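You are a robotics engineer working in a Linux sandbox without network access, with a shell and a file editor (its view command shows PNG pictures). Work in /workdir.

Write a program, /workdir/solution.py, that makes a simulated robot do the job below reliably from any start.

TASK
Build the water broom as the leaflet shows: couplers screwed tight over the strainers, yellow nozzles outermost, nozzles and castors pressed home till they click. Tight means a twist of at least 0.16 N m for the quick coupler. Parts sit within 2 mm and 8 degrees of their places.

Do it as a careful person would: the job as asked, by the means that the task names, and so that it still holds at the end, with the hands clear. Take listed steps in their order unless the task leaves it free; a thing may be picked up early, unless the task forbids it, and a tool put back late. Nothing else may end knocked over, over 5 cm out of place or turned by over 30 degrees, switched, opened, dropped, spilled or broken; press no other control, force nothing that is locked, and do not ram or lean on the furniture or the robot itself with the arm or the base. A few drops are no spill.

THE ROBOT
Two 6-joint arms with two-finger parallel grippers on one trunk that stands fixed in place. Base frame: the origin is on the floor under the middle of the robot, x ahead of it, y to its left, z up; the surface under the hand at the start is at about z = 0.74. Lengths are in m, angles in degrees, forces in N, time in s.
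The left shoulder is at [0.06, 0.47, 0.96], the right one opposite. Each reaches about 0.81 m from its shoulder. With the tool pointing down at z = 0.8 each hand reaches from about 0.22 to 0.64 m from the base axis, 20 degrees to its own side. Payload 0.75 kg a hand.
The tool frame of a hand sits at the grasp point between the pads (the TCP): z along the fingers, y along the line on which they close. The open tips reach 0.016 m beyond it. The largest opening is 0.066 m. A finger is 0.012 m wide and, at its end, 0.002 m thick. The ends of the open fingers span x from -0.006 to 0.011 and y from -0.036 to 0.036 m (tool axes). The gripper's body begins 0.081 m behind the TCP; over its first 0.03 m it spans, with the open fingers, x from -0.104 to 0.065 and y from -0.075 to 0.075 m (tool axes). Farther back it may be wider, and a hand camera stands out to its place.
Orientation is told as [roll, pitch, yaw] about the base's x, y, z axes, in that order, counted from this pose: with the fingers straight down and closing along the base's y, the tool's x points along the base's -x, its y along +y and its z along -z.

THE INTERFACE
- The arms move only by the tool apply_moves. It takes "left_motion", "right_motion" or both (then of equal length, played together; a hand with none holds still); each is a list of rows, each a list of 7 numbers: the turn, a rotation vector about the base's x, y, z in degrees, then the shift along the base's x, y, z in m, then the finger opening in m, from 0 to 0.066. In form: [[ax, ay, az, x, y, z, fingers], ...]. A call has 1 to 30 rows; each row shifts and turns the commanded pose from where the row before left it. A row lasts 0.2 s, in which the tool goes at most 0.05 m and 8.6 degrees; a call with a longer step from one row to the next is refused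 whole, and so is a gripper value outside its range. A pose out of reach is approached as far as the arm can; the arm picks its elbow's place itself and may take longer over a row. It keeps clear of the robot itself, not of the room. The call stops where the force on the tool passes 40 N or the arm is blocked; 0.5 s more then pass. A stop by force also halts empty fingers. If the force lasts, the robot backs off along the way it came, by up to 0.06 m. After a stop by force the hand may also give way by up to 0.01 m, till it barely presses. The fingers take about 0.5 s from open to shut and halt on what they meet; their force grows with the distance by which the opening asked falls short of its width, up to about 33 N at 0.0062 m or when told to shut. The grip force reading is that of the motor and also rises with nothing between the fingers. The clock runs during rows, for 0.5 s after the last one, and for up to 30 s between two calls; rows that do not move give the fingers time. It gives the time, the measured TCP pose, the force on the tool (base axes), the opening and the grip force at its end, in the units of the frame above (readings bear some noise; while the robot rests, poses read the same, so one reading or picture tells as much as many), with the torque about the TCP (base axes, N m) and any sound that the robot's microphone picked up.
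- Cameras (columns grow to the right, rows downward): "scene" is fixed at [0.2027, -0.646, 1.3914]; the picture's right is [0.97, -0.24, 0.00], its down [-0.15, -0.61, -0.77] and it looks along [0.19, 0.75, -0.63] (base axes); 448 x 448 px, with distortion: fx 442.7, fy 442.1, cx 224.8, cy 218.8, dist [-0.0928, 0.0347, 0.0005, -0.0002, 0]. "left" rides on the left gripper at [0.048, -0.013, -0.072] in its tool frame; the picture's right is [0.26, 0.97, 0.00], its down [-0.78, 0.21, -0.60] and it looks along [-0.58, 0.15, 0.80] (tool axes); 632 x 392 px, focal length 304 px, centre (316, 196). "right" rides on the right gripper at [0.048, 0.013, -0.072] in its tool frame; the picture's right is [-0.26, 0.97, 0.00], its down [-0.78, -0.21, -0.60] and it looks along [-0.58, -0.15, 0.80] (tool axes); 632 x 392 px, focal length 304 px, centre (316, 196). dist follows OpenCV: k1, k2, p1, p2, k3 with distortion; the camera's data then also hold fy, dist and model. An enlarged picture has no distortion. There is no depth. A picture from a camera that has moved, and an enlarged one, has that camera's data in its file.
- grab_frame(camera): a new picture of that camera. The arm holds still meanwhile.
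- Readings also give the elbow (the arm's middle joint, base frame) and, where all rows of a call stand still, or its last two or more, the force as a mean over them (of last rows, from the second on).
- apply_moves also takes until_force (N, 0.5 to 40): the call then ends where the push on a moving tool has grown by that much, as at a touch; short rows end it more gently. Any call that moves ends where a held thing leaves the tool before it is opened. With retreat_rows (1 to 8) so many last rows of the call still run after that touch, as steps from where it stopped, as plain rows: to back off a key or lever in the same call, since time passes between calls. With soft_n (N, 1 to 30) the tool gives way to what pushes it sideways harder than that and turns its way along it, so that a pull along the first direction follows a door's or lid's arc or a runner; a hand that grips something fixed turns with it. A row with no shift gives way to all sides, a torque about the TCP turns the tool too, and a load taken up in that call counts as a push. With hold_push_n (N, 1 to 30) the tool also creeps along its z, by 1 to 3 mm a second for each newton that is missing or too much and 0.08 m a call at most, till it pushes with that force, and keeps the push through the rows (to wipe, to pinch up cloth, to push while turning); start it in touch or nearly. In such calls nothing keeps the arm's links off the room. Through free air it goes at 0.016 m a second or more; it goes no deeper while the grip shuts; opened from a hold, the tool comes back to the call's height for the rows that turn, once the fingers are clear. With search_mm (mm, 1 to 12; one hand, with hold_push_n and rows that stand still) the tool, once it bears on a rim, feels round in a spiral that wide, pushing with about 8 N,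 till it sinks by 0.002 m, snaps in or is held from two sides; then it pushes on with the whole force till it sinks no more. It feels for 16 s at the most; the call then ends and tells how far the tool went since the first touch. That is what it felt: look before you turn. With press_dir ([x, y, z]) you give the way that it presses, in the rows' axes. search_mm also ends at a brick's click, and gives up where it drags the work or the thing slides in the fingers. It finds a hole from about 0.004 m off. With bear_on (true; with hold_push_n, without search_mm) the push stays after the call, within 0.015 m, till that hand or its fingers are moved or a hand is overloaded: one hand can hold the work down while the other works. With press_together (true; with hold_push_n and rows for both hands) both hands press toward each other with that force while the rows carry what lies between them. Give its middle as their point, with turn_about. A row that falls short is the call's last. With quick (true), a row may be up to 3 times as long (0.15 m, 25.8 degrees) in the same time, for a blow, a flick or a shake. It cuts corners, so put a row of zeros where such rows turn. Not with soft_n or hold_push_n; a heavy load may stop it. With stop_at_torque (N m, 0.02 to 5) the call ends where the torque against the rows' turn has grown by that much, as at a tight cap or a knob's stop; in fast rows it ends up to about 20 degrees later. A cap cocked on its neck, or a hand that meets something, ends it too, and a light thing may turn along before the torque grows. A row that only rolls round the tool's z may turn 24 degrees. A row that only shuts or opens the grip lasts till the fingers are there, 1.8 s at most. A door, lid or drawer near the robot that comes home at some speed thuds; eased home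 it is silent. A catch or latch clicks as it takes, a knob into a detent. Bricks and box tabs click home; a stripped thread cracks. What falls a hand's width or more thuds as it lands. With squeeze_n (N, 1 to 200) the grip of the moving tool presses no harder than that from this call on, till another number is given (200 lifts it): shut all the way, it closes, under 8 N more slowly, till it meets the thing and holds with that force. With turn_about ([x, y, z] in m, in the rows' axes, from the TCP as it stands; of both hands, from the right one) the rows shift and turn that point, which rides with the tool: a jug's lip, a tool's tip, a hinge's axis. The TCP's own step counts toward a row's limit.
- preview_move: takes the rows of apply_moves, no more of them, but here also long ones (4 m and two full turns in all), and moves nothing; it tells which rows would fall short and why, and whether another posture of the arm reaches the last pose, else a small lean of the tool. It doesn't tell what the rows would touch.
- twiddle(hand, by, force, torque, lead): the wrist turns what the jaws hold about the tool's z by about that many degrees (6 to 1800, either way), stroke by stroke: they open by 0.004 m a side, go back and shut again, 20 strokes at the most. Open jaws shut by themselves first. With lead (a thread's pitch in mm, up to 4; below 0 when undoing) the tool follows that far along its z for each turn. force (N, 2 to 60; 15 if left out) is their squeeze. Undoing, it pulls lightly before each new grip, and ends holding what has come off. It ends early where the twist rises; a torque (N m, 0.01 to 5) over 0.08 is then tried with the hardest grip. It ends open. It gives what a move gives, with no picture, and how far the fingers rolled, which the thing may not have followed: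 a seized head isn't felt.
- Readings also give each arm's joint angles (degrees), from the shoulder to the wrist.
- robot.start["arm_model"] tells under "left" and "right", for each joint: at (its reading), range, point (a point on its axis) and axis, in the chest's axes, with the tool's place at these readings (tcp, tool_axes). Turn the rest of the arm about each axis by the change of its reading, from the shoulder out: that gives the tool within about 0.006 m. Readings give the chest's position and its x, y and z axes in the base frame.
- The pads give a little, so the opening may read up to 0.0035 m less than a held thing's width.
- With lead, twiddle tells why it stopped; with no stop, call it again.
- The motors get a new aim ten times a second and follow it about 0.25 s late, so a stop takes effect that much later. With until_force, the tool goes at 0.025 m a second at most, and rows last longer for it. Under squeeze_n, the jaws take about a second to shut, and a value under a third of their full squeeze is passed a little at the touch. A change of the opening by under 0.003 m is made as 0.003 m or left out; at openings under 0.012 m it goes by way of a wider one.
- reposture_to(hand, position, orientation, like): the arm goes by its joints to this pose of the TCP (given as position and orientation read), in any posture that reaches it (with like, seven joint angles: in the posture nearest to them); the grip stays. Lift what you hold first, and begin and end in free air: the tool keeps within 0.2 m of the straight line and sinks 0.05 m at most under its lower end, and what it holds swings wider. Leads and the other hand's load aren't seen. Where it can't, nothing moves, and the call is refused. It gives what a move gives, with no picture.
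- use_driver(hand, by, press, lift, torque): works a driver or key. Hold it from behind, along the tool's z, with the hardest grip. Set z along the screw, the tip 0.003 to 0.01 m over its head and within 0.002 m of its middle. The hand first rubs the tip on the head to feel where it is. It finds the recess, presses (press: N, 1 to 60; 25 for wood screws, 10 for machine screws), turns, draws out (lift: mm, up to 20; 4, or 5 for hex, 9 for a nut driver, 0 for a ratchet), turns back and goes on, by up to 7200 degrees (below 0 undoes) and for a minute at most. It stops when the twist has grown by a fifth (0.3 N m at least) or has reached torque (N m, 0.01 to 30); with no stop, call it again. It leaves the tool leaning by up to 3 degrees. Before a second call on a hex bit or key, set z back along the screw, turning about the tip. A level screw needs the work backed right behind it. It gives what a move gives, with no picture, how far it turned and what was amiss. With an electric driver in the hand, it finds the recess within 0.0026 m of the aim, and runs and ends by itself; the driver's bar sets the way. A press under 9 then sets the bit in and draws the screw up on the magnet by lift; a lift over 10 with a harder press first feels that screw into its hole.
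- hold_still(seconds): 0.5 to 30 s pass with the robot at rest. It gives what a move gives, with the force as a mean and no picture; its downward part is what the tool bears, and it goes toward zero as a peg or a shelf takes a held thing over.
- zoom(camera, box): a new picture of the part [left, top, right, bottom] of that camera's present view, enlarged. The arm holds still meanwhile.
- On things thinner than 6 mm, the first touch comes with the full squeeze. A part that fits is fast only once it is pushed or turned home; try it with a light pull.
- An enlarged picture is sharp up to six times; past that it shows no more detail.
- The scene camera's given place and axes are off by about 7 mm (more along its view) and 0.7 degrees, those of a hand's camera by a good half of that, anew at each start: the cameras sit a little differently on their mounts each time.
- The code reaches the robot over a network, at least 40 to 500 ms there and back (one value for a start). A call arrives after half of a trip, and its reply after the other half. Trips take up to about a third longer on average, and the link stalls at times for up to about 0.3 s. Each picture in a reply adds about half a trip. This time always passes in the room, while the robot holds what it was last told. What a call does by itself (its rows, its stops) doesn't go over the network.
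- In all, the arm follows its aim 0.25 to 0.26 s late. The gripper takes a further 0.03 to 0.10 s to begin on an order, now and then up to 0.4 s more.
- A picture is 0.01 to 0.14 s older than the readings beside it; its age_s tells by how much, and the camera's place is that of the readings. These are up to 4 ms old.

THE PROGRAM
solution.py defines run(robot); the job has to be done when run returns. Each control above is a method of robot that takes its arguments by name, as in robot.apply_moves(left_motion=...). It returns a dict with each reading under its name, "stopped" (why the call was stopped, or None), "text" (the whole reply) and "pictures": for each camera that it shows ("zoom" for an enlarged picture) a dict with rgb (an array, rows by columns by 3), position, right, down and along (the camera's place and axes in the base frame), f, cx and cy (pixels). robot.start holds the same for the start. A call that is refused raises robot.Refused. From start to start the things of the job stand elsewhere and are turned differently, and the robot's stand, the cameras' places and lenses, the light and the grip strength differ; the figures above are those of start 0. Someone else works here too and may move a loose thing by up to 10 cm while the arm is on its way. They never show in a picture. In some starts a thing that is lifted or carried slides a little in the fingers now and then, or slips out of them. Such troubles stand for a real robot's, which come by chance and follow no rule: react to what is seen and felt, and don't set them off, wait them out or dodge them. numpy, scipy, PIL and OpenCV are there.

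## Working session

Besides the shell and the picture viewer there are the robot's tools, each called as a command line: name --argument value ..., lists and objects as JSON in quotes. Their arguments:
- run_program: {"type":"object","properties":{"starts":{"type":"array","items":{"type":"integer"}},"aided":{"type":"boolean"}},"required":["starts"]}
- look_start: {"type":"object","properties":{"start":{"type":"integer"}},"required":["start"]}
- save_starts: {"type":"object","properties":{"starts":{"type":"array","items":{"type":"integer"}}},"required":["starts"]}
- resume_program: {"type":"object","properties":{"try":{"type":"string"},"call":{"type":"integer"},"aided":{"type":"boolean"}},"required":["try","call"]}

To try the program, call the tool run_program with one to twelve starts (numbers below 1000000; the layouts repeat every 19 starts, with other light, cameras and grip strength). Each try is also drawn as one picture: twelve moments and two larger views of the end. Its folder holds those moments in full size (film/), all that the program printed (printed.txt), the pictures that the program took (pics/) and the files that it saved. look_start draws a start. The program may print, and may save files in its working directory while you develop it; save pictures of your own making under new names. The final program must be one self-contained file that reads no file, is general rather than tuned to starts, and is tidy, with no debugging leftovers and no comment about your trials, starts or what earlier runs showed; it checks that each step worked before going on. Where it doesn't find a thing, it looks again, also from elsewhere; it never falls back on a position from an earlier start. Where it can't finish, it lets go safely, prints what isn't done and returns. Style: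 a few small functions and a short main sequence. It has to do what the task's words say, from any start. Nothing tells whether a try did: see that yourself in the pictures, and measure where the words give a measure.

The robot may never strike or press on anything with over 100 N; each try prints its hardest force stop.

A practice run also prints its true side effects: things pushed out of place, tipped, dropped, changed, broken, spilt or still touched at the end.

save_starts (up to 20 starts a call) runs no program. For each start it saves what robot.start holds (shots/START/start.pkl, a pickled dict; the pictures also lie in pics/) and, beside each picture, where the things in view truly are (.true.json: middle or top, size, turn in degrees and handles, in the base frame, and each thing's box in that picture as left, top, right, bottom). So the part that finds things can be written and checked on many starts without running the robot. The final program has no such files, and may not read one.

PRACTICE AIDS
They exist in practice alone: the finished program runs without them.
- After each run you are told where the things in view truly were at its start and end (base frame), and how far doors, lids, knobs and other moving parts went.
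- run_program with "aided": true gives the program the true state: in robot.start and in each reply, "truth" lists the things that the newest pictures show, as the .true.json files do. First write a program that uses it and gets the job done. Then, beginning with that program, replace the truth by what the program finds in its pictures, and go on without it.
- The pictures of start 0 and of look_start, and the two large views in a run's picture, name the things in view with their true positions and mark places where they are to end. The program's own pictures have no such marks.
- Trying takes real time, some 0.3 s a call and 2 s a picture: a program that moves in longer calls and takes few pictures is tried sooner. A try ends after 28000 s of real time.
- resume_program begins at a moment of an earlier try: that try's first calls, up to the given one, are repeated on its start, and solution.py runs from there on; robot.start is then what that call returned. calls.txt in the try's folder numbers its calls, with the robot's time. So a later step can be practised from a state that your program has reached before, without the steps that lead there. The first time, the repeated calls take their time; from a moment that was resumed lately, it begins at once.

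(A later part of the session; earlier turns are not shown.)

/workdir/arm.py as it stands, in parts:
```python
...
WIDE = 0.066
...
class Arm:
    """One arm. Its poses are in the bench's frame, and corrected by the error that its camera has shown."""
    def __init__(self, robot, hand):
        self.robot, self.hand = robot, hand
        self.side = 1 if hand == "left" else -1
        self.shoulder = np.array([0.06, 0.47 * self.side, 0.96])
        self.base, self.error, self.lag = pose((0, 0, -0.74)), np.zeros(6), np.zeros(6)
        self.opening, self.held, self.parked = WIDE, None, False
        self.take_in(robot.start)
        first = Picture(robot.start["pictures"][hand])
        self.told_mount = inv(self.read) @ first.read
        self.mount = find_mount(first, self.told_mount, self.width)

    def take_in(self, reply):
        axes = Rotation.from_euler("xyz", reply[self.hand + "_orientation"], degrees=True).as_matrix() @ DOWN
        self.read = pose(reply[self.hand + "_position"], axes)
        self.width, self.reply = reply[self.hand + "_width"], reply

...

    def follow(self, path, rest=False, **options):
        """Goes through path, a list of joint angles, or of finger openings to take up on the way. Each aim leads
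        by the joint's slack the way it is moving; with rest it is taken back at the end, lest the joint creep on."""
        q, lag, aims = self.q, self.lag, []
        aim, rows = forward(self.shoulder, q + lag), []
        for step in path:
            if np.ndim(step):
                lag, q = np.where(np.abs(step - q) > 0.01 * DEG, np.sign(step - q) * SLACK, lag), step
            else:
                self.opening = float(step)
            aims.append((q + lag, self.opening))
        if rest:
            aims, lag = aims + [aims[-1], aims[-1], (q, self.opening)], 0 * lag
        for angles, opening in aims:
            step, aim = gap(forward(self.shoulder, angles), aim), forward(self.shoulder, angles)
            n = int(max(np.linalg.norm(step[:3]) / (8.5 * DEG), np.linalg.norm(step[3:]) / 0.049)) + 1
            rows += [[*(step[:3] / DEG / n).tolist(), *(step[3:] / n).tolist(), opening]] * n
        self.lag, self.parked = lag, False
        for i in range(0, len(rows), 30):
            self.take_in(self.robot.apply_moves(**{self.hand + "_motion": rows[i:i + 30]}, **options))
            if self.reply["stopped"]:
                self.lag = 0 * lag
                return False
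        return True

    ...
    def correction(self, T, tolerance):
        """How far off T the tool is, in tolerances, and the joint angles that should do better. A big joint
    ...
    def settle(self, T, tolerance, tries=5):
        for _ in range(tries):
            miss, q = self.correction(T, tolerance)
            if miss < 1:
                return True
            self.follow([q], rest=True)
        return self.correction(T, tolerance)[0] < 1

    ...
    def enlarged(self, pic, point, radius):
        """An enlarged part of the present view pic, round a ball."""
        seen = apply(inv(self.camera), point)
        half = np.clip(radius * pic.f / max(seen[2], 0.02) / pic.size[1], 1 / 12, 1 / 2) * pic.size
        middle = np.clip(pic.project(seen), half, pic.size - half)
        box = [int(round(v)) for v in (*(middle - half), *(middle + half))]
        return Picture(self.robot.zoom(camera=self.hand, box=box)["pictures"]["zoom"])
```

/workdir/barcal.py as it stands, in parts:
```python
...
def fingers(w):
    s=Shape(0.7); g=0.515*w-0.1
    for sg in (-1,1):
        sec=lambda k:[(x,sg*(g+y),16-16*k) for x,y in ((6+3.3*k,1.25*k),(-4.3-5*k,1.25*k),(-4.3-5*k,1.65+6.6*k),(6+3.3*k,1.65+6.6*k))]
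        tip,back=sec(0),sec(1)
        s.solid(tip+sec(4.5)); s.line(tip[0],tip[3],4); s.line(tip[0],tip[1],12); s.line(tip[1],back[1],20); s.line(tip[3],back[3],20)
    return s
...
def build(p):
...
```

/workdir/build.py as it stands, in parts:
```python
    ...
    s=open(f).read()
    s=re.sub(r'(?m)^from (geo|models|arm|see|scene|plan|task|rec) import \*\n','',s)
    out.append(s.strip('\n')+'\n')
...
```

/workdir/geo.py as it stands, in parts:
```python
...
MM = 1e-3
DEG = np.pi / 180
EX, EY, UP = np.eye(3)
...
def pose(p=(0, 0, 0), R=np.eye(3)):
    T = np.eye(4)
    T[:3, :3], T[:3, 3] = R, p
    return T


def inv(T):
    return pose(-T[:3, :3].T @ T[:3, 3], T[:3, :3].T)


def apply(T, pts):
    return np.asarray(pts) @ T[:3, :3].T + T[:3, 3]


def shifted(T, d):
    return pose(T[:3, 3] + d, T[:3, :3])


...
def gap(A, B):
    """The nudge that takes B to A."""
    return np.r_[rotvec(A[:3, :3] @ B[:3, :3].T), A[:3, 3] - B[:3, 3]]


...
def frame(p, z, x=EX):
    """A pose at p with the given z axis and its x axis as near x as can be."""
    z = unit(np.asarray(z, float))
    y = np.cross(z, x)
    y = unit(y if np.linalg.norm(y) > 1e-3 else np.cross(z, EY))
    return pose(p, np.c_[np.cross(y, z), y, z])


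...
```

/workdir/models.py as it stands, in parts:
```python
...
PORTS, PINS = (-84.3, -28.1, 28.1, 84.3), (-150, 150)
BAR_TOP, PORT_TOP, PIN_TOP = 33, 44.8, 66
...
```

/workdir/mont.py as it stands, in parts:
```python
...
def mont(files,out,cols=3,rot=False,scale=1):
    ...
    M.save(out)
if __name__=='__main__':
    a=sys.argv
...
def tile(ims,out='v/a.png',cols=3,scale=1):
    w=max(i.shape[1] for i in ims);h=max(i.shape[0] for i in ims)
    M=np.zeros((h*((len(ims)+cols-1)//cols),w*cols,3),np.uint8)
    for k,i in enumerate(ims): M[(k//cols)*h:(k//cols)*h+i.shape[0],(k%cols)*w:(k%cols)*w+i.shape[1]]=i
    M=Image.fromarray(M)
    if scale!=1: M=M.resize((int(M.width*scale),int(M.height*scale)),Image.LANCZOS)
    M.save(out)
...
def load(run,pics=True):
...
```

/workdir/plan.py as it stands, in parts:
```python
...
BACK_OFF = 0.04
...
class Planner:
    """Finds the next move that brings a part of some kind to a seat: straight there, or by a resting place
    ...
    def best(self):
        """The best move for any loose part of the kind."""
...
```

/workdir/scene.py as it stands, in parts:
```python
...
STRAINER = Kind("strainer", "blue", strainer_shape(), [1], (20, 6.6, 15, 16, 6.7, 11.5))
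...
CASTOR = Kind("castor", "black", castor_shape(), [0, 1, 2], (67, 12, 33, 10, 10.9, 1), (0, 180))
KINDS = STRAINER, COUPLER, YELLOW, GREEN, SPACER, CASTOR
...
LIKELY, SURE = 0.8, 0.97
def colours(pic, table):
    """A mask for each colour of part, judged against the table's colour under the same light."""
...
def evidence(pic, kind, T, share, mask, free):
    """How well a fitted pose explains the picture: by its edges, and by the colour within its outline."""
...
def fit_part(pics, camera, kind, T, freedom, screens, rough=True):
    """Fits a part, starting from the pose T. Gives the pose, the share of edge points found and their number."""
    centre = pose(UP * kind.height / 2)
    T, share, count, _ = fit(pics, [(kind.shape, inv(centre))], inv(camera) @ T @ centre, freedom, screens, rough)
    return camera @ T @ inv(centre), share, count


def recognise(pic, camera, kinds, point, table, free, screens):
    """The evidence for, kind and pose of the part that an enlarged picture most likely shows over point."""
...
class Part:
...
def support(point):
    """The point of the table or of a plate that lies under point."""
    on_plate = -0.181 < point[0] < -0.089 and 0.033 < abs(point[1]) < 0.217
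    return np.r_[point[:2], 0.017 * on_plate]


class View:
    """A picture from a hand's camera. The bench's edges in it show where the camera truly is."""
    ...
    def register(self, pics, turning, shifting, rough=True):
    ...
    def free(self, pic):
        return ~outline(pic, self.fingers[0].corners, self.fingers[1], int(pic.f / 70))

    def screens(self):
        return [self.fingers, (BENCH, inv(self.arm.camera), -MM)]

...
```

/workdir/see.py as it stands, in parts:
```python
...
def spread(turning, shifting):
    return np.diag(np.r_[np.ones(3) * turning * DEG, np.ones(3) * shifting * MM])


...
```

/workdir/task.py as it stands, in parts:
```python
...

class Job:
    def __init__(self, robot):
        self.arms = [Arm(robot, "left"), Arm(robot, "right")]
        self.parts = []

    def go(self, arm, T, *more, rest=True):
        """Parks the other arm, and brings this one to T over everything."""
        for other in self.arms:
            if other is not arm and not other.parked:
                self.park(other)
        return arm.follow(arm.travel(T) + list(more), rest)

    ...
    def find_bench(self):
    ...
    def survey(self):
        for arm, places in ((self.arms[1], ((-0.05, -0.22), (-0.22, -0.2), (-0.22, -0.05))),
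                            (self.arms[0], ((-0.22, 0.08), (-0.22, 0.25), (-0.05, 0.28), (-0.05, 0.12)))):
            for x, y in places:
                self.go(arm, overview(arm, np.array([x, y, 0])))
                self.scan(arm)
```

```bash
cd /workdir && python3 - <<'E'
s=open('arm.py').read()
s=s.replace('''    def follow(self, path, rest=False, **options):
        """Goes through path, a list of joint angles, or of finger openings to take up on the way. Each aim leads
        by the joint's slack the way it is moving; with rest it is taken back at the end, lest the joint creep on."""
        q, lag, aims = self.q, self.lag, []
''','''    def follow(self, path, rest=False, onward=False, **options):
        """Goes through path, a list of joint angles, or of finger openings to take up on the way. Each aim leads
        by the joint's slack the way it is moving; with rest it is taken back at the end, lest the joint creep on.
        With onward it counts from the last aim, which a hand that bears on something has not reached."""
        q, lag, aims = self.aim if onward else self.q, self.lag, []
''').replace("self.lag, self.parked = lag, False","self.aim, self.lag, self.parked = q, lag, False")
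s=s.replace("self.opening, self.held, self.parked = WIDE, None, False\n        self.take_in(robot.start)\n","self.opening, self.held, self.grip, self.parked = WIDE, None, None, False\n        self.take_in(robot.start)\n        self.aim = self.q\n")
open('arm.py','w').write(s)
s=open('task.py').read()
s=s.replace('class Job:','class Survey:')
open('task.py','w').write(s)
s=open('build.py').read()
s=s.replace('task|rec','task|work|rec')
open('build.py','w').write(s)
E
cat > rec.py <<'E'
import pickle, time, os
np.set_printoptions(linewidth=200, suppress=True, precision=2)
U6 = np.array([1 / DEG] * 3 + [1e3] * 3)
class Rec:
    def __init__(s, robot):
        s.r = robot; s.start = robot.start; s.Refused = robot.Refused; s.f = open('log.pk', 'wb'); s.n = 0; s.truth = None
        s.note('start', {}, robot.start)
    def note(s, n, k, r, dt=0):
        r = dict(r); r['pictures'] = {c: dict(p, rgb=None, jpg=cv2.imencode('.jpg', p['rgb'], [cv2.IMWRITE_JPEG_QUALITY, 97])[1]) for c, p in r.get('pictures', {}).items()}
        r['n'] = s.n; r['arms'] = {a.hand: (a.base, a.error, a.mount, a.width, a.held and a.held.kind.name, a.grip) for a in JOB.arms} if JOB else None
        s.truth = r.get('truth') or s.truth
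        pickle.dump((n, k, r, dt), s.f); s.f.flush()
    def __getattr__(s, n):
        f = getattr(s.r, n)
        def g(**k):
            t = time.time(); r = f(**k); s.n += 1; s.note(n, k, r, time.time() - t)
            if r.get('stopped'): say('   STOPPED', r['stopped'])
            for line in r.get('text', '').split('\n'):
                if n not in ('grab_frame', 'zoom') and not line.startswith(('time', 'left', 'right', 'chest')) and line.strip(): say('   TEXT', line)
            return r
        return g
JOB = None
def say(*a):
    print(f'[{REC.n}]', *a, file=LOG, flush=True)
def checkpoint(job, label):
    say('checkpoint', label)
    arms = [{k: (job.parts.index(v) if k == 'held' and v is not None else v) for k, v in vars(a).items() if k not in ('robot', 'reply')} for a in job.arms]
    pickle.dump(dict(n=REC.n, arms=arms, parts=[dict(vars(p), kind=p.kind.name) for p in job.parts],
                     rest={k: v for k, v in vars(job).items() if k not in ('arms', 'parts', 'robot')}), open(f'ck_{label}.pkl', 'wb'))
def restore(robot, run, label):
    S = pickle.load(open(f'/workdir/runs/{run}/ck_{label}.pkl', 'rb')); job = Job.__new__(Job); REC.n = S['n']
    job.parts = []; job.arms = []; vars(job).update(S['rest']); job.robot = robot
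    for d in S['parts']:
        p = Part([k for k in KINDS if k.name == d['kind']][0], d['T']); vars(p).update({k: v for k, v in d.items() if k != 'kind'}); job.parts.append(p)
    for d in S['arms']:
        a = Arm.__new__(Arm); vars(a).update(d); a.robot = robot; a.reply = robot.start; a.held = None if d['held'] is None else job.parts[d['held']]; job.arms.append(a)
    return job
def begin(robot, resume=None):
    global REC, LOG, JOB
    LOG = open('say.txt', 'w'); REC = Rec(robot)
    JOB = restore(REC, *resume) if resume else Job(REC)
    return JOB
E
cat > work.py <<'E'
from task import *


def tolerance(turning, shifting, rising=None):
    return np.r_[np.array([1, 1, 3]) * turning * DEG, np.array([shifting, shifting, rising or shifting]) * MM]


def in_hand(arm):
    """How a held part may lie in the fingers, about its last known place, in the camera's axes."""
    axes = inv(arm.mount)[:3, :3]
    return np.kron(np.eye(2), axes) @ np.diag(np.r_[np.array([1.5, 6, 1.5]) * DEG, np.array([3, 0.7, 3]) * MM])


class Job(Survey):
    def relocate(self, view, part):
        """Looks for the part anew where it was last seen."""
        arm, kind = view.arm, part.kind
        pic = arm.enlarged(view.pic, part.centre, 0.6 * kind.height + 0.012)
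        T, share, count = fit_part([pic], arm.camera, kind, part.T, spread(4, 4), view.screens())
        score = evidence(pic, kind, inv(arm.camera) @ T, share, colours(pic, arm.table)[kind.colour], view.free(pic))
        say('  relocate', view.sure, round(view.share, 2), view.count, 'score', round(score, 2), count, gap(T, part.T) * U6)
        if score < LIKELY or count < 40:
            score, _, T = recognise(pic, arm.camera, [kind], support(part.centre), arm.table, view.free(pic), view.screens())
            say('  recognise', score, T is not None and gap(T, part.T) * U6)
        if score > LIKELY:
            part.T = T
        return score > LIKELY

    def pick(self, move):
        part, grasp, arm = move.part, move.grasp, move.grasp.arm
        planned = part.T
        arm.opening = WIDE
        self.go(arm, planned @ grasp.G @ pose(-UP * BACK_OFF))
        if not self.relocate(View(arm, self.parts), part):
            return False
        goal = (part.T if part.kind is CASTOR else frame(part.T[:3, 3], part.T[:3, 2], planned[:3, 0])) @ grasp.G
        arm.follow([grasp.opening] + arm.line(goal, 0.008), rest=True)
        say('  approach miss', gap(goal, arm.tool) * U6)
        arm.settle(goal, tolerance(3, 1.2), 3)
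        say('  settled miss', gap(goal, arm.tool) * U6)
        arm.follow([0.0])
        arm.held, arm.grip = part, inv(arm.tool) @ part.T
        arm.grip[1, 3] -= apply(arm.grip, UP * part.kind.grip)[1]
        say('  width', arm.width * 1e3, 'want', 2e3 * part.kind.girth)
        arm.follow(arm.line(shifted(arm.tool, UP * 0.03), 0.01))
        self.inspect(arm)
        return True

    def inspect(self, arm, point=None):
        """Sees where the camera is and how the part lies in the fingers."""
        kind, before = arm.held.kind, arm.grip
        view = View(arm, self.parts)
        middle = apply(arm.tool @ arm.grip, UP * kind.height / 2)
        radius = 0.5 * kind.height + 0.008
        if point is not None:
            middle, radius = (middle + point) / 2, radius + np.linalg.norm(middle - point) / 2
        pic = arm.enlarged(view.pic, middle, radius)
        T, share, count = fit_part([pic], arm.camera, kind, arm.tool @ arm.grip, in_hand(arm), view.screens())
        arm.grip = inv(arm.tool) @ T
        say('  inhand', round(share, 2), count, gap(arm.grip, before) * U6, 'bench', view.sure, round(view.share, 2), view.count)
        if point is not None:
            view.held = [(kind.shape, inv(arm.mount) @ arm.grip, MM)]
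            e = arm.error
            view.register([view.pic, pic], 0.3, 1, rough=False)
            say('  refine', round(view.share, 2), view.count, (arm.error - e) * U6, 'part at', (arm.tool @ arm.grip)[:3, 3] * 1e3, 'axis', (arm.tool @ arm.grip)[:2, 2] / DEG)
        return share

    def over(self, arm, point):
        """The tool pose that holds the part upright at point, turned as it is now."""
        T = arm.tool @ arm.grip
        return frame(point, UP, T[:3, 0]) @ inv(arm.grip)

    def align(self, arm, point, allowed=0.6):
        for _ in range(4):
            self.inspect(arm, point - UP * 0.008)
            goal, limits = self.over(arm, point), tolerance(1.5, allowed, 1.5)
            if arm.correction(goal, limits)[0] < 1:
                return True
            arm.settle(goal, limits, 3)
            say('  aligned', gap(goal, arm.tool) * U6)
        return False

    def let_go(self, arm):
        part = arm.held
        part.T, arm.held = arm.tool @ arm.grip, None
        arm.follow([2 * part.kind.girth + 9 * MM], onward=True)
        arm.follow(arm.line(arm.tool @ pose(-UP * BACK_OFF), 0.01), rest=True)

    def fetch(self, kind, seat, above):
        """Brings a part of the kind over its seat."""
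        for _ in range(5):
            move = Planner(self.arms, self.parts, kind, seat).best()
            arm = move.grasp.arm
            say('move', kind.name, move.part.centre * 1e3, arm.hand, 'tilt', move.grasp.tilt / DEG, 'direct', move.direct, 'merit', move.merit)
            if not self.pick(move):
                move.part.failures += 1
                continue
            T = move.tool @ inv(move.grasp.G)
            if move.direct:
                now = arm.grip[:3, :3].T @ inv(move.grasp.G)[:3, :3]
                T = frame(seat + UP * above, UP, (move.tool @ arm.grip)[:3, 0])
                self.go(arm, T @ inv(arm.grip))
                return arm
            T = frame(T[:3, 3], T[:3, 2], (move.tool @ arm.grip)[:3, 0]) @ inv(arm.grip)
            self.go(arm, shifted(T, UP * 0.015))
            self.inspect(arm)
            arm.follow(arm.line(shifted(T, -UP * 0.002), 0.004), rest=True)
            self.let_go(arm)
E
cat > e3.py <<'E'
def run(robot):
    job = begin(robot)
    job.find_bench(); job.survey(); checkpoint(job, 'survey')
    for y in PORTS:
        seat = np.array([0, y, PORT_TOP - 11]) * MM
        arm = job.fetch(STRAINER, seat, 0.019)
        job.align(arm, seat + UP * 0.015)
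        arm.follow(arm.line(job.over(arm, seat + UP * 0.002), 0.002), rest=True)
        job.inspect(arm, seat)
        part = arm.held
        job.let_go(arm)
        part.T, part.seat = pose(seat), y
        job.relocate(View(arm, job.parts), part)
        say('final', part.T[:3, 3] * 1e3, part.T[:2, 2] / DEG)
        part.T = pose(seat)
        checkpoint(job, f's{y:.0f}')
E
cat > mk.sh <<'E'
#!/bin/bash
cd /workdir && python3 build.py geo.py models.py see.py arm.py scene.py plan.py task.py work.py rec.py "$@" && python3 -c "import ast;ast.parse(open('solution.py').read())"
E
chmod +x mk.sh && ./mk.sh e3.py
```

```text
(no output)
```

run_program --starts '[1,4]'

```text
start 1: the program ran to its end; ended at 219 s after 156 calls; force stops 0; side effects: none; picture: runs/011_start1/film.png
truly, at the start (base frame, m): jet strainer middle [0.36, 0.205, 0.75], turned 150.0 degrees; jet strainer middle [0.507, 0.128, 0.75], turned -9.0 degrees; jet strainer middle [0.303, 0.098, 0.75], turned -129.0 degrees; jet strainer middle [0.487, -0.025, 0.75], turned 104.0 degrees; height spacer middle [0.296, 0.306, 0.747], turned 7.0 degrees; height spacer middle [0.354, -0.116, 0.747], turned 57.0 degrees; quick coupler middle [0.512, 0.351, 0.753], turned -46.0 degrees; quick coupler middle [0.49, 0.181, 0.753], turned 132.0 degrees; quick coupler middle [0.389, 0.024, 0.77], turned -136.0 degrees; quick coupler middle [0.523, -0.153, 0.753], turned -58.0 degrees; yellow nozzle middle [0.289, 0.256, 0.75], turned 89.0 degrees; green nozzle middle [0.507, 0.427, 0.75], turned 141.0 degrees; green nozzle middle [0.318, 0.045, 0.75], turned 75.0 degrees; yellow nozzle middle [0.479, -0.087, 0.75], turned 130.0 degrees; swivel castor middle [0.427, 0.203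, 0.769], turned 65.0 degrees; swivel castor middle [0.418, 0.108, 0.76], turned -6.0 degrees
truly, at the end (base frame, m): jet strainer middle [0.55, 0.178, 0.785], turned -88.0 degrees; jet strainer middle [0.555, 0.026, 0.784], turned -30.0 degrees; jet strainer middle [0.55, 0.123, 0.785], turned 132.0 degrees; height spacer middle [0.296, 0.306, 0.747], turned 7.0 degrees; height spacer middle [0.354, -0.116, 0.747], turned 57.0 degrees; quick coupler middle [0.512, 0.351, 0.753], turned -46.0 degrees; quick coupler middle [0.49, 0.181, 0.753], turned 132.0 degrees; quick coupler middle [0.389, 0.024, 0.77], turned -136.0 degrees; quick coupler middle [0.523, -0.153, 0.753], turned -58.0 degrees; yellow nozzle middle [0.289, 0.256, 0.75], turned 89.0 degrees; green nozzle middle [0.507, 0.427, 0.75], turned 141.0 degrees; green nozzle middle [0.318, 0.045, 0.75], turned 75.0 degrees; yellow nozzle middle [0.479, -0.087, 0.75], turned 130.0 degrees; swivel castor middle [0.427, 0.203, 0.769], turned 65.0 degrees; swivel castor middle [0.418, 0.108, 0.76], turned -6.0 degrees; spray bar middle [0.573, 0.095, 0.777], turned -90.0 degrees

start 4: the program ran to its end; ended at 215 s after 160 calls; force stops 0; side effects: none; picture: runs/011_start4/film.png
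truly, at the start (base frame, m): jet strainer middle [0.301, -0.059, 0.75], turned 33.0 degrees; jet strainer middle [0.501, 0.019, 0.75], turned -61.0 degrees; jet strainer middle [0.475, 0.235, 0.75], turned 33.0 degrees; jet strainer middle [0.492, -0.268, 0.75], turned -134.0 degrees; height spacer middle [0.497, 0.097, 0.747], turned 172.0 degrees; height spacer middle [0.337, -0.187, 0.747], turned -93.0 degrees; quick coupler middle [0.339, -0.237, 0.753], turned -176.0 degrees; quick coupler middle [0.351, 0.213, 0.753], turned -10.0 degrees; quick coupler middle [0.3, -0.15, 0.753], turned -68.0 degrees; quick coupler middle [0.486, 0.148, 0.753], turned 171.0 degrees; yellow nozzle middle [0.351, 0.114, 0.75], turned 21.0 degrees; green nozzle middle [0.345, 0.067, 0.75], turned -62.0 degrees; green nozzle middle [0.349, 0.016, 0.75], turned 127.0 degrees; yellow nozzle middle [0.565, -0.226, 0.75], turned -162.0 degrees; swivel castor middle [0.436, -0.003, 0.752], turned -57.0 degrees; swivel castor middle [0.391, -0.137, 0.769], turned 68.0 degrees
truly, at the end (base frame, m): jet strainer middle [0.301, -0.059, 0.75], turned 33.0 degrees; jet strainer middle [0.557, 0.093, 0.784], turned -61.0 degrees; jet strainer middle [0.56, 0.036, 0.784], turned 64.0 degrees; jet strainer middle [0.55, -0.089, 0.785], turned 136.0 degrees; height spacer middle [0.497, 0.097, 0.747], turned 172.0 degrees; height spacer middle [0.337, -0.187, 0.747], turned -93.0 degrees; quick coupler middle [0.339, -0.237, 0.753], turned -176.0 degrees; quick coupler middle [0.351, 0.213, 0.753], turned -10.0 degrees; quick coupler middle [0.3, -0.15, 0.753], turned -68.0 degrees; quick coupler middle [0.486, 0.148, 0.753], turned 171.0 degrees; yellow nozzle middle [0.351, 0.114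, 0.75], turned 21.0 degrees; green nozzle middle [0.345, 0.067, 0.75], turned -62.0 degrees; green nozzle middle [0.349, 0.016, 0.75], turned 127.0 degrees; swivel castor middle [0.436, -0.003, 0.752], turned -57.0 degrees; swivel castor middle [0.391, -0.137, 0.769], turned 68.0 degrees; spray bar middle [0.572, -0.005, 0.777], turned -90.0 degrees
```

```bash
cd /workdir; grep -v spot runs/011_start1/say.txt; echo; grep -v spot runs/011_start4/say.txt | head -60
```

```text
[3] bench left 0.86840373 1305 [-4.38  2.94 -0.11 11.64 17.59  1.88] [563.58 109.6  740.  ]
[12] bench right 0.87938434 1039 [-0.91  0.99  0.29 11.32 14.12 -2.86] [563.58 109.6  740.  ]
[40] checkpoint survey
[40] move strainer [-246.39    3.39   10.5 ] left tilt 57.0 direct True merit 2.1261518547734672
[44]   relocate False 0.44 398 score 0.22 208 [ -1.65   0.93   0.03 -11.3   -2.73   3.13]
[44]   recognise 1.0809282064437866 [ -5.15   1.44   0.87 -20.79  -8.86   0.19]
[45]   approach miss [-0.14  0.09 -0.08 -1.51 -0.79 -0.09]
[46]   settled miss [ 0.16 -0.02 -0.02 -0.93 -0.18 -0.89]
[47]   width 11.799999999999999 want 13.4
[50]   inhand 0.72 173 [-0.39 -0.09  0.6   1.05 -0.05  1.58] bench False 0.41 474
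[53]   inhand 0.8 162 [ 0.12  0.68 -0.19  0.36 -0.13  0.36] bench False 0.43 328
[53]   refine 0.29 433 [0. 0. 0. 0. 0. 0.] part at [  1.01 -85.79  47.25] axis [ 0.22 -1.13]
[54]   aligned [-0.36 -0.32 -0.75 -0.21 -0.15  1.05]
[56]   inhand 0.81 159 [ 0.09  0.1  -0.14 -0.07  0.11  0.17] bench False 0.43 331
[56]   refine 0.25 432 [0. 0. 0. 0. 0. 0.] part at [  0.28 -84.32  47.53] axis [ 0.52 -0.25]
[59]   inhand 0.87 158 [-0.04  1.33  0.07  0.27 -0.05 -0.64] bench False 0.44 283
[59]   refine 0.26 455 [0. 0. 0. 0. 0. 0.] part at [  1.42 -86.64  47.68] axis [ 0.14 -0.24]
[63]   relocate False 0.6 538 score 1.14 160 [-1.86 -0.46  0.    0.51  2.13  2.62]
[63] final [  0.51 -82.17  36.42] [-0.46  1.86]
[63] checkpoint s-84
[63] move strainer [-42.89  32.84  10.6 ] left tilt 25.0 direct True merit 2.1773980129092885
[66]   relocate True 0.86 717 score 1.04 238 [ 0.45 -0.75  0.01  1.28  0.51 -2.82]
[67]   approach miss [ 0.37  0.43  0.36 -1.11  2.6  -2.14]
[68]   settled miss [-0.31  0.01  0.03  1.17 -0.85  0.76]
[69]   width 11.799999999999999 want 13.4
[72]   inhand 0.73 140 [-0.43  0.11  0.2   1.67 -0.12  0.44] bench True 0.89 580
[75]   inhand 0.77 139 [ 0.54  0.35 -0.25  0.23 -0.27 -0.22] bench True 0.76 764
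[75]   refine 0.68 1103 [ 0.1   0.23  0.1   0.05 -0.26  0.15] part at [ -3.23 -30.67  54.77] axis [1.2  1.36]
[76]   aligned [-0.08 -0.28  1.32  0.37 -0.58  0.85]
[78]   inhand 0.73 140 [ 0.43 -0.25 -0.2  -0.16 -0.14  0.19] bench True 0.79 720
[78]   refine 0.73 939 [ 0.11  0.    0.08 -0.12 -0.24  0.17] part at [ -0.03 -27.9   47.41] axis [0.17 0.45]
[81]   inhand 0.81 105 [-0.32  3.24  0.17  0.86  0.1  -0.52] bench True 0.78 635
[81]   refine 0.72 799 [ 0.04  0.05  0.12 -0.14 -0.21 -0.04] part at [ -0.13 -27.41  41.1 ] axis [ 1.74 -1.49]
[85]   relocate True 0.81 788 score 1.12 196 [-0.33 -0.58  0.    1.25 -0.25 -0.91]
[85] final [  1.25 -28.35  32.89] [-0.58  0.33]
[85] checkpoint s-28
[85] move strainer [ -62.88 -119.92   10.08] left tilt 25.0 direct True merit 2.2103470757436927
[88]   relocate True 0.85 734 score 1.09 236 [ 0.82  0.66 -0.02 -0.22  0.74 -0.42]
[89]   approach miss [-0.07 -0.05 -0.27  0.95 -3.47 -4.69]
[90]   settled miss [ 1.71  1.24  0.47 -0.26  0.9  -0.69]
[91]   width 12.1 want 13.4
[94]   inhand 0.72 161 [ 1.16 -0.06 -0.6  -0.28 -0.73 -0.09] bench True 0.88 357
[97]   inhand 0.78 153 [-0.15 -0.26  0.07 -0.04  0.07  0.11] bench True 0.63 562
[97]   refine 0.59 835 [0. 0. 0. 0. 0. 0.] part at [ 4.91 33.28 58.94] axis [-2.49 -0.12]
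[100]   aligned [ 0.53  1.11  0.63  0.66 -0.08  0.89]
[102]   inhand 0.8 162 [-0.    0.64  0.    0.19 -0.   -0.03] bench True 0.66 691
[102]   refine 0.63 855 [-0.1  -0.15 -0.08  0.47 -0.44 -0.78] part at [ 1.63 26.18 46.54] axis [-0.13  0.18]
[105]   aligned [ 0.09 -0.31 -0.72 -0.46  1.45  0.22]
[107]   inhand 0.75 161 [ 0.   -0.37 -0.   -0.2   0.04  0.25] bench True 0.69 701
[107]   refine 0.63 876 [-0.23  0.16 -0.18  0.33  0.39 -0.18] part at [ 0.62 26.4  48.28] axis [0.05 0.22]
[110]   aligned [ 0.1  -0.   -0.21  0.05  0.92  0.59]
[112]   inhand 0.76 162 [ 0.09  0.06 -0.05  0.07 -0.07 -0.14] bench True 0.68 694
[112]   refine 0.66 877 [-0.27  0.24 -0.26  0.69  0.27 -0.52] part at [-0.06 27.12 47.56] axis [0.32 0.63]
[113]   aligned [ 0.04  0.01  0.64 -0.52 -0.03  0.45]
[116]   inhand 0.83 150 [-0.08  0.07  0.04  0.02  0.03  0.01] bench True 0.66 671
[116]   refine 0.64 873 [-0.23  0.17 -0.22  0.99 -0.3  -0.92] part at [ 0.44 27.93 43.1 ] axis [-0.13  0.43]
[120]   relocate True 0.76 905 score 1.11 196 [ 0.48  0.53 -0.    0.17  0.21  0.1 ]
[120] final [ 0.17 28.31 33.9 ] [ 0.53 -0.48]
[120] checkpoint s28
[120] move strainer [-189.6   110.49    9.5 ] left tilt 33.0 direct True merit 1.167860543585501
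[124]   relocate False 0.6 170 score 1.18 176 [-2.1   2.57  0.07 -3.25  7.09 -2.64]
[125]   approach miss [-0.11 -0.05 -0.17  2.23 -0.42 -0.3 ]
[126]   settled miss [ 0.09 -0.02 -1.44  0.23 -0.17 -0.6 ]
[127]   width 12.1 want 13.4
[130]   inhand 0.75 156 [ 0.07  0.66 -0.05  0.08 -0.29  0.42] bench False 0.54 130
[133]   inhand 0.76 155 [-0.56  0.65  0.38  0.58  0.05 -0.4 ] bench True 0.77 561
[133]   refine 0.69 929 [ 0.18 -0.33 -0.1  -0.45  0.02  0.17] part at [ 6.15 88.07 52.99] axis [-1.96 -2.75]
[134]   aligned [-1.39 -0.79 -1.69  0.14 -0.1  -0.34]
[136]   inhand 0.78 157 [-0.02 -0.47  0.02 -0.25  0.07  0.3 ] bench True 0.77 499
[136]   refine 0.7 706 [ 0.18 -0.22  0.01 -0.54 -0.2   0.25] part at [-0.14 84.15 49.08] axis [ 1.17 -1.4 ]
[139]   aligned [-1.95 -1.61  0.31  1.63  0.04  0.61]
[141]   inhand 0.81 157 [-0.16 -0.18  0.1  -0.05  0.05  0.02] bench True 0.84 462
[141]   refine 0.73 656 [ 0.18 -0.25 -0.09 -0.3  -0.12 -0.18] part at [-2.69 85.57 47.82] axis [ 1.36 -1.93]
[144]   aligned [-1.81 -1.25 -0.7   0.48 -0.48  0.51]
[146]   inhand 0.78 157 [ 0.31  0.21 -0.21  0.13 -0.15 -0.18] bench True 0.8 472
[146]   refine 0.71 670 [ 0.15 -0.41  0.01 -0.77 -0.14  0.32] part at [-1.67 85.93 48.36] axis [ 1.86 -1.84]
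[149]   aligned [-1.85 -1.24  0.73 -0.21  0.59 -1.19]
[152]   inhand 0.49 134 [-0.33  3.35  0.26 -0.18  0.42  0.41] bench True 0.81 486
[152]   refine 0.74 711 [ 0.12 -0.21  0.05 -0.59 -0.13  0.29] part at [ 3.36 80.37 44.06] axis [ 0.58 -2.42]
[156]   relocate True 0.84 595 score 1.11 187 [-0.61  0.25  0.    0.56 -1.02 -0.52]
[156] final [ 0.56 83.28 33.28] [0.25 0.61]
[156] checkpoint s84

[3] bench left 0.8330832 966 [ 0.25  3.24  0.01 12.49 -0.98  0.29] [564.13  -7.7  740.  ]
[12] bench right 0.89241207 873 [-0.93 -0.92  4.37 23.19 -7.04 -3.39] [564.13  -7.7  740.  ]
[39] checkpoint survey
[39] move strainer [ -57.98 -262.59    9.76] right tilt 25.0 direct True merit 2.211525185568024
[43]   relocate True 0.84 902 score 1.12 235 [-0.12  0.63  0.   -0.17 -0.76 -0.14]
[44]   approach miss [-0.06  0.03  0.16 -0.07  0.7  -1.23]
[45]   settled miss [ 0.62  0.58  0.13 -0.23 -0.59  0.67]
[46]   width 11.9 want 13.4
[49]   inhand 0.74 143 [ 0.4   0.77 -0.19  0.57  0.27 -0.36] bench False 0.77 104
[52]   inhand 0.84 144 [-0.23  0.53  0.11  0.63  0.22 -0.55] bench True 0.7 688
[52]   refine 0.67 923 [-0.17  0.21 -0.15  0.25  0.26  0.09] part at [ -9.23 -81.06  52.66] axis [0.   2.37]
[55]   aligned [ 0.33 -0.61  0.28 -0.46  0.4  -0.31]
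[57]   inhand 0.79 144 [-0.14 -0.07  0.07 -0.13 -0.01  0.24] bench True 0.74 667
[57]   refine 0.68 894 [ 0.21  0.34  0.17  0.47 -0.39 -0.14] part at [  0.   -84.32  48.84] axis [ 0.82 -0.66]
[60]   inhand 0.86 100 [ 0.03 -0.29 -0.02 -0.22 -0.08  0.34] bench True 0.76 541
[60]   refine 0.7 659 [-0.04 -0.05 -0.08 -0.07  0.14 -0.12] part at [ -0.26 -84.11  35.56] axis [-1.07  0.44]
[64]   relocate True 0.77 814 score 1.13 196 [ 0.15 -0.25 -0.    1.08 -0.15 -0.36]
[64] final [  1.08 -84.45  33.44] [-0.25 -0.15]
[64] checkpoint s-84
[64] move strainer [-248.3   -53.92   12.12] right tilt 57.0 direct True merit 2.1519383319332626
[67]   relocate True 0.77 721 score 1.18 166 [-1.17  1.53 -0.01 -0.94  3.77 -1.81]
[68]   approach miss [  0.63   2.28  -0.61  28.04  -7.93 -43.23]
[71]   settled miss [  0.58   2.3   -0.7   27.63  -8.21 -43.23]
[72]   width 0.0 want 13.4
[75]   inhand 0.12 190 [ 0.48  0.99 -0.83 -0.96 -0.24 -0.98] bench True 0.87 774
[79]   inhand 0.1 181 [ 0.34 -0.5  -0.57  0.88 -0.34  0.43] bench False 0.37 334
[79]   refine 0.32 448 [0. 0. 0. 0. 0. 0.] part at [ -5.38 -29.05  47.05] axis [1.92 0.53]
[82]   aligned [-0.16 -0.18  0.27  0.14 -0.11 -0.64]
[84]   inhand 0.05 156 [ 0.17 -1.94 -0.28  2.94  0.23 -1.31] bench False 0.39 256
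[84]   refine 0.35 383 [0. 0. 0. 0. 0. 0.] part at [ -0.99 -29.42  47.05] axis [-0.98 -1.72]
[86]   aligned [-0.84  0.32 -0.41 -0.08  0.54  1.33]
[88]   inhand 0.05 153 [-0.05 -2.05  0.07  0.62  0.07  0.93] bench False 0.4 292
[88]   refine 0.37 377 [0. 0. 0. 0. 0. 0.] part at [  1.25 -26.13  46.44] axis [-1.13 -2.84]
[91]   aligned [-1.04  0.73 -0.88 -0.2   0.34  0.46]
[93]   inhand 0.06 151 [ 0.06 -1.08 -0.09  0.61  0.03  1.52] bench False 0.37 311
[93]   refine 0.34 421 [0. 0. 0. 0. 0. 0.] part at [  1.98 -25.69  47.07] axis [-1.26 -2.01]
[96]   aligned [-1.48  0.64  0.67 -1.34  0.88  0.43]
[99]   inhand 0.1 130 [-0.01 -2.26  0.    2.81 -0.09  0.58] bench True 0.76 426
[99]   refine 0.7 598 [-0.   -0.05 -0.15 -0.46  1.15 -0.36] part at [ -5.36 -21.69  29.36] axis [-1.59 -0.87]
[103]   relocate True 0.72 451 score 0.41 89 [ 0.25  3.11 -0.03 -3.3  -2.51 -4.55]
[103]   recognise 0 False
[103] final [  0.  -28.1  33.8] [0. 0.]
[103] checkpoint s-28
[103] move strainer [-74.12 240.58   9.95] left tilt 33.0 direct True merit 2.083025409800591
[107]   relocate True 0.69 849 score 1.03 232 [-1.03  0.55  0.01 -1.74  2.15  1.02]
[108]   approach miss [ 0.2  -0.11  0.19 -0.31  0.27  1.52]
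[109]   settled miss [ 1.26 -0.17  0.69  0.41  0.74 -0.48]
[110]   width 11.9 want 13.4
[113]   inhand 0.66 161 [ 0.04  0.78 -0.03  0.66 -0.29 -0.6 ] bench True 0.91 253
[116]   inhand 0.74 162 [-0.1   0.6   0.07  0.26  0.1   0.4 ] bench False 0.37 554
[116]   refine 0.13 723 [0. 0. 0. 0. 0. 0.] part at [ 1.82 30.42 44.7 ] axis [-0.06 -2.32]
[119]   aligned [-1.34 -1.2  -1.02 -0.26 -0.09  0.5 ]
[121]   inhand 0.76 161 [-0.04  0.13  0.03  0.08 -0.   -0.1 ] bench False 0.36 602
[121]   refine 0.13 808 [0. 0. 0. 0. 0. 0.] part at [-0.49 28.76 48.65] axis [ 1.25 -1.45]
[124]   inhand 0.86 124 [ 0.23 -0.1  -0.16 -0.04 -0.1   0.06] bench False 0.36 561
[124]   refine 0.14 725 [0. 0. 0. 0. 0. 0.] part at [ 0.84 28.28 38.95] axis [-0.14  0.32]
[128]   relocate False 0.36 672 score 1.07 197 [-2.35 -0.36 -0.    1.48 -0.75  5.67]
[128] final [ 1.48 27.35 39.47] [-0.36  2.35]
[128] checkpoint s28
[128] move strainer [-48.42  24.32   9.61] left tilt 25.0 direct True merit 2.2029697537987345
```

```bash
cd /workdir && python3 - <<'E'
import mont
L=mont.load('011_start4',False)
for i in (65,68,69): print(L[i][1]); print(L[i][2]['text'])
E
cat > show.py <<'E'
import sys
from dev import *
from scene import *
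def pics(run, ns, overlay=True):
    L={e[2]['n']:e for e in load(run,False)}; out=[]
    for n in ns:
        r=L[n][2]
        if not r['pictures']: print(n,'no picture'); continue
        p=list(r['pictures'].values())[0]; p['rgb']=cv2.imdecode(p['jpg'],1); im=np.ascontiguousarray(p['rgb'][::-1,::-1] if L[n][1].get('camera')!='scene' else p['rgb'])
        cv2.putText(im,str(n),(4,16),0,0.6,(0,255,255),2); out.append(im)
    return out
if __name__=='__main__':
    a=sys.argv; tile(pics(a[1],[int(x) for x in a[4:]]),'v/a.png',int(a[2]),float(a[3]))
E
python3 show.py 011_start1 3 0.8 42 52 53 58 59 62 74 75 81
```

```text
{'right_motion': [[0.5226952428620635, -0.631306491555263, 0.32519823609844484, 0.0016403627306137425, 0.0018943676221897382, 0.03231683222139492, 0.066], [0.0034425433538357235, 0.003657392004372359, 0.009246002542348941, -0.00029660989223112555, -0.0002309098074200211, 0.02331246301600698, 0.066], [-1.919163928159187, 1.3784998510010453, -4.489781089986682, -0.03155216506812958, 0.010803223153699887, -0.004069902479769016, 0.066], [-1.6681907619973546, 0.11275845377929997, -4.251263205521001, -0.026859193580014873, 0.009045581132608588, 0.0010005251888713929, 0.066], [-1.717535292764495, -0.673727460103676, -4.384546418283773, -0.026137139333556325, 0.006984089305660149, 0.001037524703644821, 0.066], [-1.6971394095049392, -1.4725691853289637, -4.441828278332883, -0.025351604195128163, 0.00518778946900697, 0.0009040841206525707, 0.066], [-1.612347731439598, -2.276422646823383, -4.416313413180849, -0.024545579425038155, 0.003652329479836104, 0.0006034641862027179, 0.066], [-2.66114398978442, -2.5649439720363163, -4.26174012534412, -0.02445489160519715, 0.0009063648195972093, -0.011352811392664974, 0.066], [-1.3340598519711495, -4.035163472527678, -3.9929870307576896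, -0.022935844942656436, 0.0012766871180031336, -7.294673832836107e-05, 0.066], [-1.0593058175199919, -4.813342982436206, -3.6585224328307997, -0.022298039019191918, 0.0004434789132725797, -0.0007236920399064095, 0.066], [-0.7237360329132061, -5.563302203826933, -3.210821301331725, -0.021779537271057192, -0.00019398304630109664, -0.0014075109801410246, 0.066], [-0.32446076746079866, -6.270621304612459, -2.6443864969262822, -0.021406754037466003, -0.0006621322059722351, -0.002076277966233553, 0.066], [0.9960340573503506, -7.007071473653758, -2.007882970688206, -0.02105310983607922, 0.0002132289353053013, 0.003839492753699991, 0.066], [0.24172623027515802, 0.3466406139918999, 0.036196099476109765, -0.0006620164863361255, 0.0001952570408351173, -0.025242786412442597, 0.066], [-0.02989084303147716, -0.2413442603176454, 0.16603814487624388, 0.0006795938811030022, -4.639870343367547e-06, -0.02338210160620824, 0.066], [0.7947515855723214, -0.08989377174746695, 0.0025205984643878942, 0.00045126352806035275, 0.003760438713083597, -0.021692772417131856, 0.066], [0.0006310744781008878, 0.007585759913359457, 0.00209899612863034, -3.7002258447771386e-05, -0.00019847728153461752, -0.02415024044743319, 0.066], [0.0, 0.0, 0.0, 0.0, 0.0, 0.0, 0.066], [0.0, 0.0, 0.0, 0.0, 0.0, 0.0, 0.066], [-0.16109573170170466, 0.21792569119656877, -0.23005936409287434, 0.001770778293987696, -0.0018887247892175607, 0.0038370702765073705, 0.066]]}
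time: 104.2
left_position: [0.2587, 0.4745, 1.0609]
left_orientation: [-0.5, -4.4, -0.1]
left_force: [0.3, 0.7, -0.3]
left_torque: [0.02, 0.04, 0.06]
left_width: 0.066
left_finger_force: 0.2
left_joint angles: [-1.9, -33.5, 0.0, 120.2, 0.6, 88.9, -2.0]
left_elbow: [-0.056, 0.466, 1.2431]
right_position: [0.2674, -0.0542, 0.8096]
right_orientation: [1.2, -57.9, -32.6]
right_force: [-1.1, -3.4, 2.7]
right_torque: [-0.08, 0.17, -0.02]
right_width: 0.0657
right_finger_force: 0.2
right_joint angles: [82.9, 51.4, 0.0, 76.7, -50.7, 86.9, 134.7]
right_elbow: [0.0939, -0.201, 1.101]
right hand out of reach, approached as far as the arm can: row 17 (row 17: the arm would meet the robot's body; short by 0.008 m and 0.0 degrees)
right joints allow a turn about the tool's z of: [0.0, 0.0]
chest position: [-0.0, 0.0, 0.9601]
chest axes: [[1.0, 0.0, 0.0], [0.0, 1.0, 0.0], [0.0, 0.0, 1.0]]
{'right_motion': [[0.0, 0.0, 0.0, 0.0, 0.0, 0.0, 0.0254], [0.2813319378461954, 0.23226655208752767, -0.5519547836374115, 0.006186661226730894, -0.0013808064586635221, -0.010275609914584871, 0.0254], [0.08420339374829967, 0.22423953210676822, -0.008577033948837645, 0.0043018469535634485, -0.0008000751276996398, -0.005835339989433752, 0.0254], [0.10029996814548924, 0.3397029377690736, -0.10293979483974712, 0.003940430480482149, -0.0010074338068833538, -0.006150311863182711, 0.0254], [0.1003201861226139, 0.3396545377540833, -0.10296629438186143, 0.003939429407488926, -0.0010080286734413385, -0.0061503374104922015, 0.0254], [0.100340326995322, 0.3396032262699209, -0.10299229576059278, 0.003938416752079565, -0.001008606787142985, -0.006150335779232408, 0.0254], [0.10036028015379075, 0.33954891989057284, -0.10301779403591171, 0.003937393227515407, -0.0010091682676582198, -0.006150306623530333, 0.0254], [0.10037993383436043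, 0.3394915370973999, -0.10304278960598345, 0.003936359537668632, -0.001009713321039718, -0.006150249604712776, 0.0254], [0.0, 0.0, 0.0, 0.0, 0.0, 0.0, 0.0254], [0.0, 0.0, 0.0, 0.0, 0.0, 0.0, 0.0254], [-0.15427804564567568, 0.20233984362501076, 0.3668679375846595, -0.0025243847996462843, 0.00065982431963231, 0.003933390577886331, 0.0254]]}
time: 106.1
left_position: [0.2587, 0.4745, 1.0609]
left_orientation: [-0.5, -4.4, -0.1]
left_force: [0.0, -0.7, 0.6]
left_torque: [-0.02, 0.0, 0.04]
left_width: 0.066
left_finger_force: 0.1
left_joint angles: [-1.9, -33.5, 0.0, 120.2, 0.6, 88.9, -2.0]
left_elbow: [-0.056, 0.466, 1.2431]
right_position: [0.2676, -0.0539, 0.8094]
right_orientation: [1.2, -57.9, -32.7]
right_force: [0.2, -3.0, 3.6]
right_torque: [-0.07, 0.26, 0.11]
right_width: 0.0257
right_finger_force: 0.0
right_joint angles: [82.9, 51.4, 0.0, 76.7, -50.8, 86.8, 134.7]
right_elbow: [0.0939, -0.201, 1.101]
right hand out of reach, approached as far as the arm can: row 2 (row 2: the arm would meet the robot's body; short by 0.012 m and 1.0 degrees)
right joints allow a turn about the tool's z of: [0.0, 0.0]
chest position: [-0.0, 0.0, 0.9601]
chest axes: [[1.0, 0.0, 0.0], [0.0, 1.0, 0.0], [0.0, 0.0, 1.0]]
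{'right_motion': [[0.197433395140584, 1.096307227689768, -0.28778986870965684, 0.014629864732044584, -0.0058991910334394715, -0.024257920312297232, 0.0254], [0.197433395140584, 1.096307227689768, -0.28778986870965684, 0.014629864732044584, -0.0058991910334394715, -0.024257920312297232, 0.0254], [0.0, 0.0, 0.0, 0.0, 0.0, 0.0, 0.0254], [0.0, 0.0, 0.0, 0.0, 0.0, 0.0, 0.0254], [0.2372429810430273, 0.12218972252363794, 0.36569060703303247, -0.0020809233211454004, 0.0027973580301036416, 0.005042800849676787, 0.0254]]}
time: 106.9
left_position: [0.2587, 0.4745, 1.0609]
left_orientation: [-0.5, -4.4, -0.1]
left_force: [2.6, -0.6, 0.4]
left_torque: [0.02, 0.0, 0.07]
left_width: 0.066
left_finger_force: 0.0
left_joint angles: [-1.9, -33.5, 0.0, 120.2, 0.6, 88.9, -2.0]
left_elbow: [-0.056, 0.466, 1.2431]
right_position: [0.2677, -0.0537, 0.8093]
right_orientation: [1.3, -57.9, -32.7]
right_force: [0.3, -3.2, 5.2]
right_torque: [-0.08, 0.4, 0.11]
right_width: 0.0257
right_finger_force: 0.0
right_joint angles: [82.9, 51.4, 0.0, 76.7, -50.8, 86.7, 134.7]
right_elbow: [0.0939, -0.201, 1.101]
right hand out of reach, approached as far as the arm can: row 1 (row 1: the arm would meet the robot's body; short by 0.027 m and 1.0 degrees)
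right joints allow a turn about the tool's z of: [0.0, 0.0]
chest position: [-0.0, 0.0, 0.9601]
chest axes: [[1.0, 0.0, 0.0], [0.0, 1.0, 0.0], [0.0, 0.0, 1.0]]
42 no picture
```

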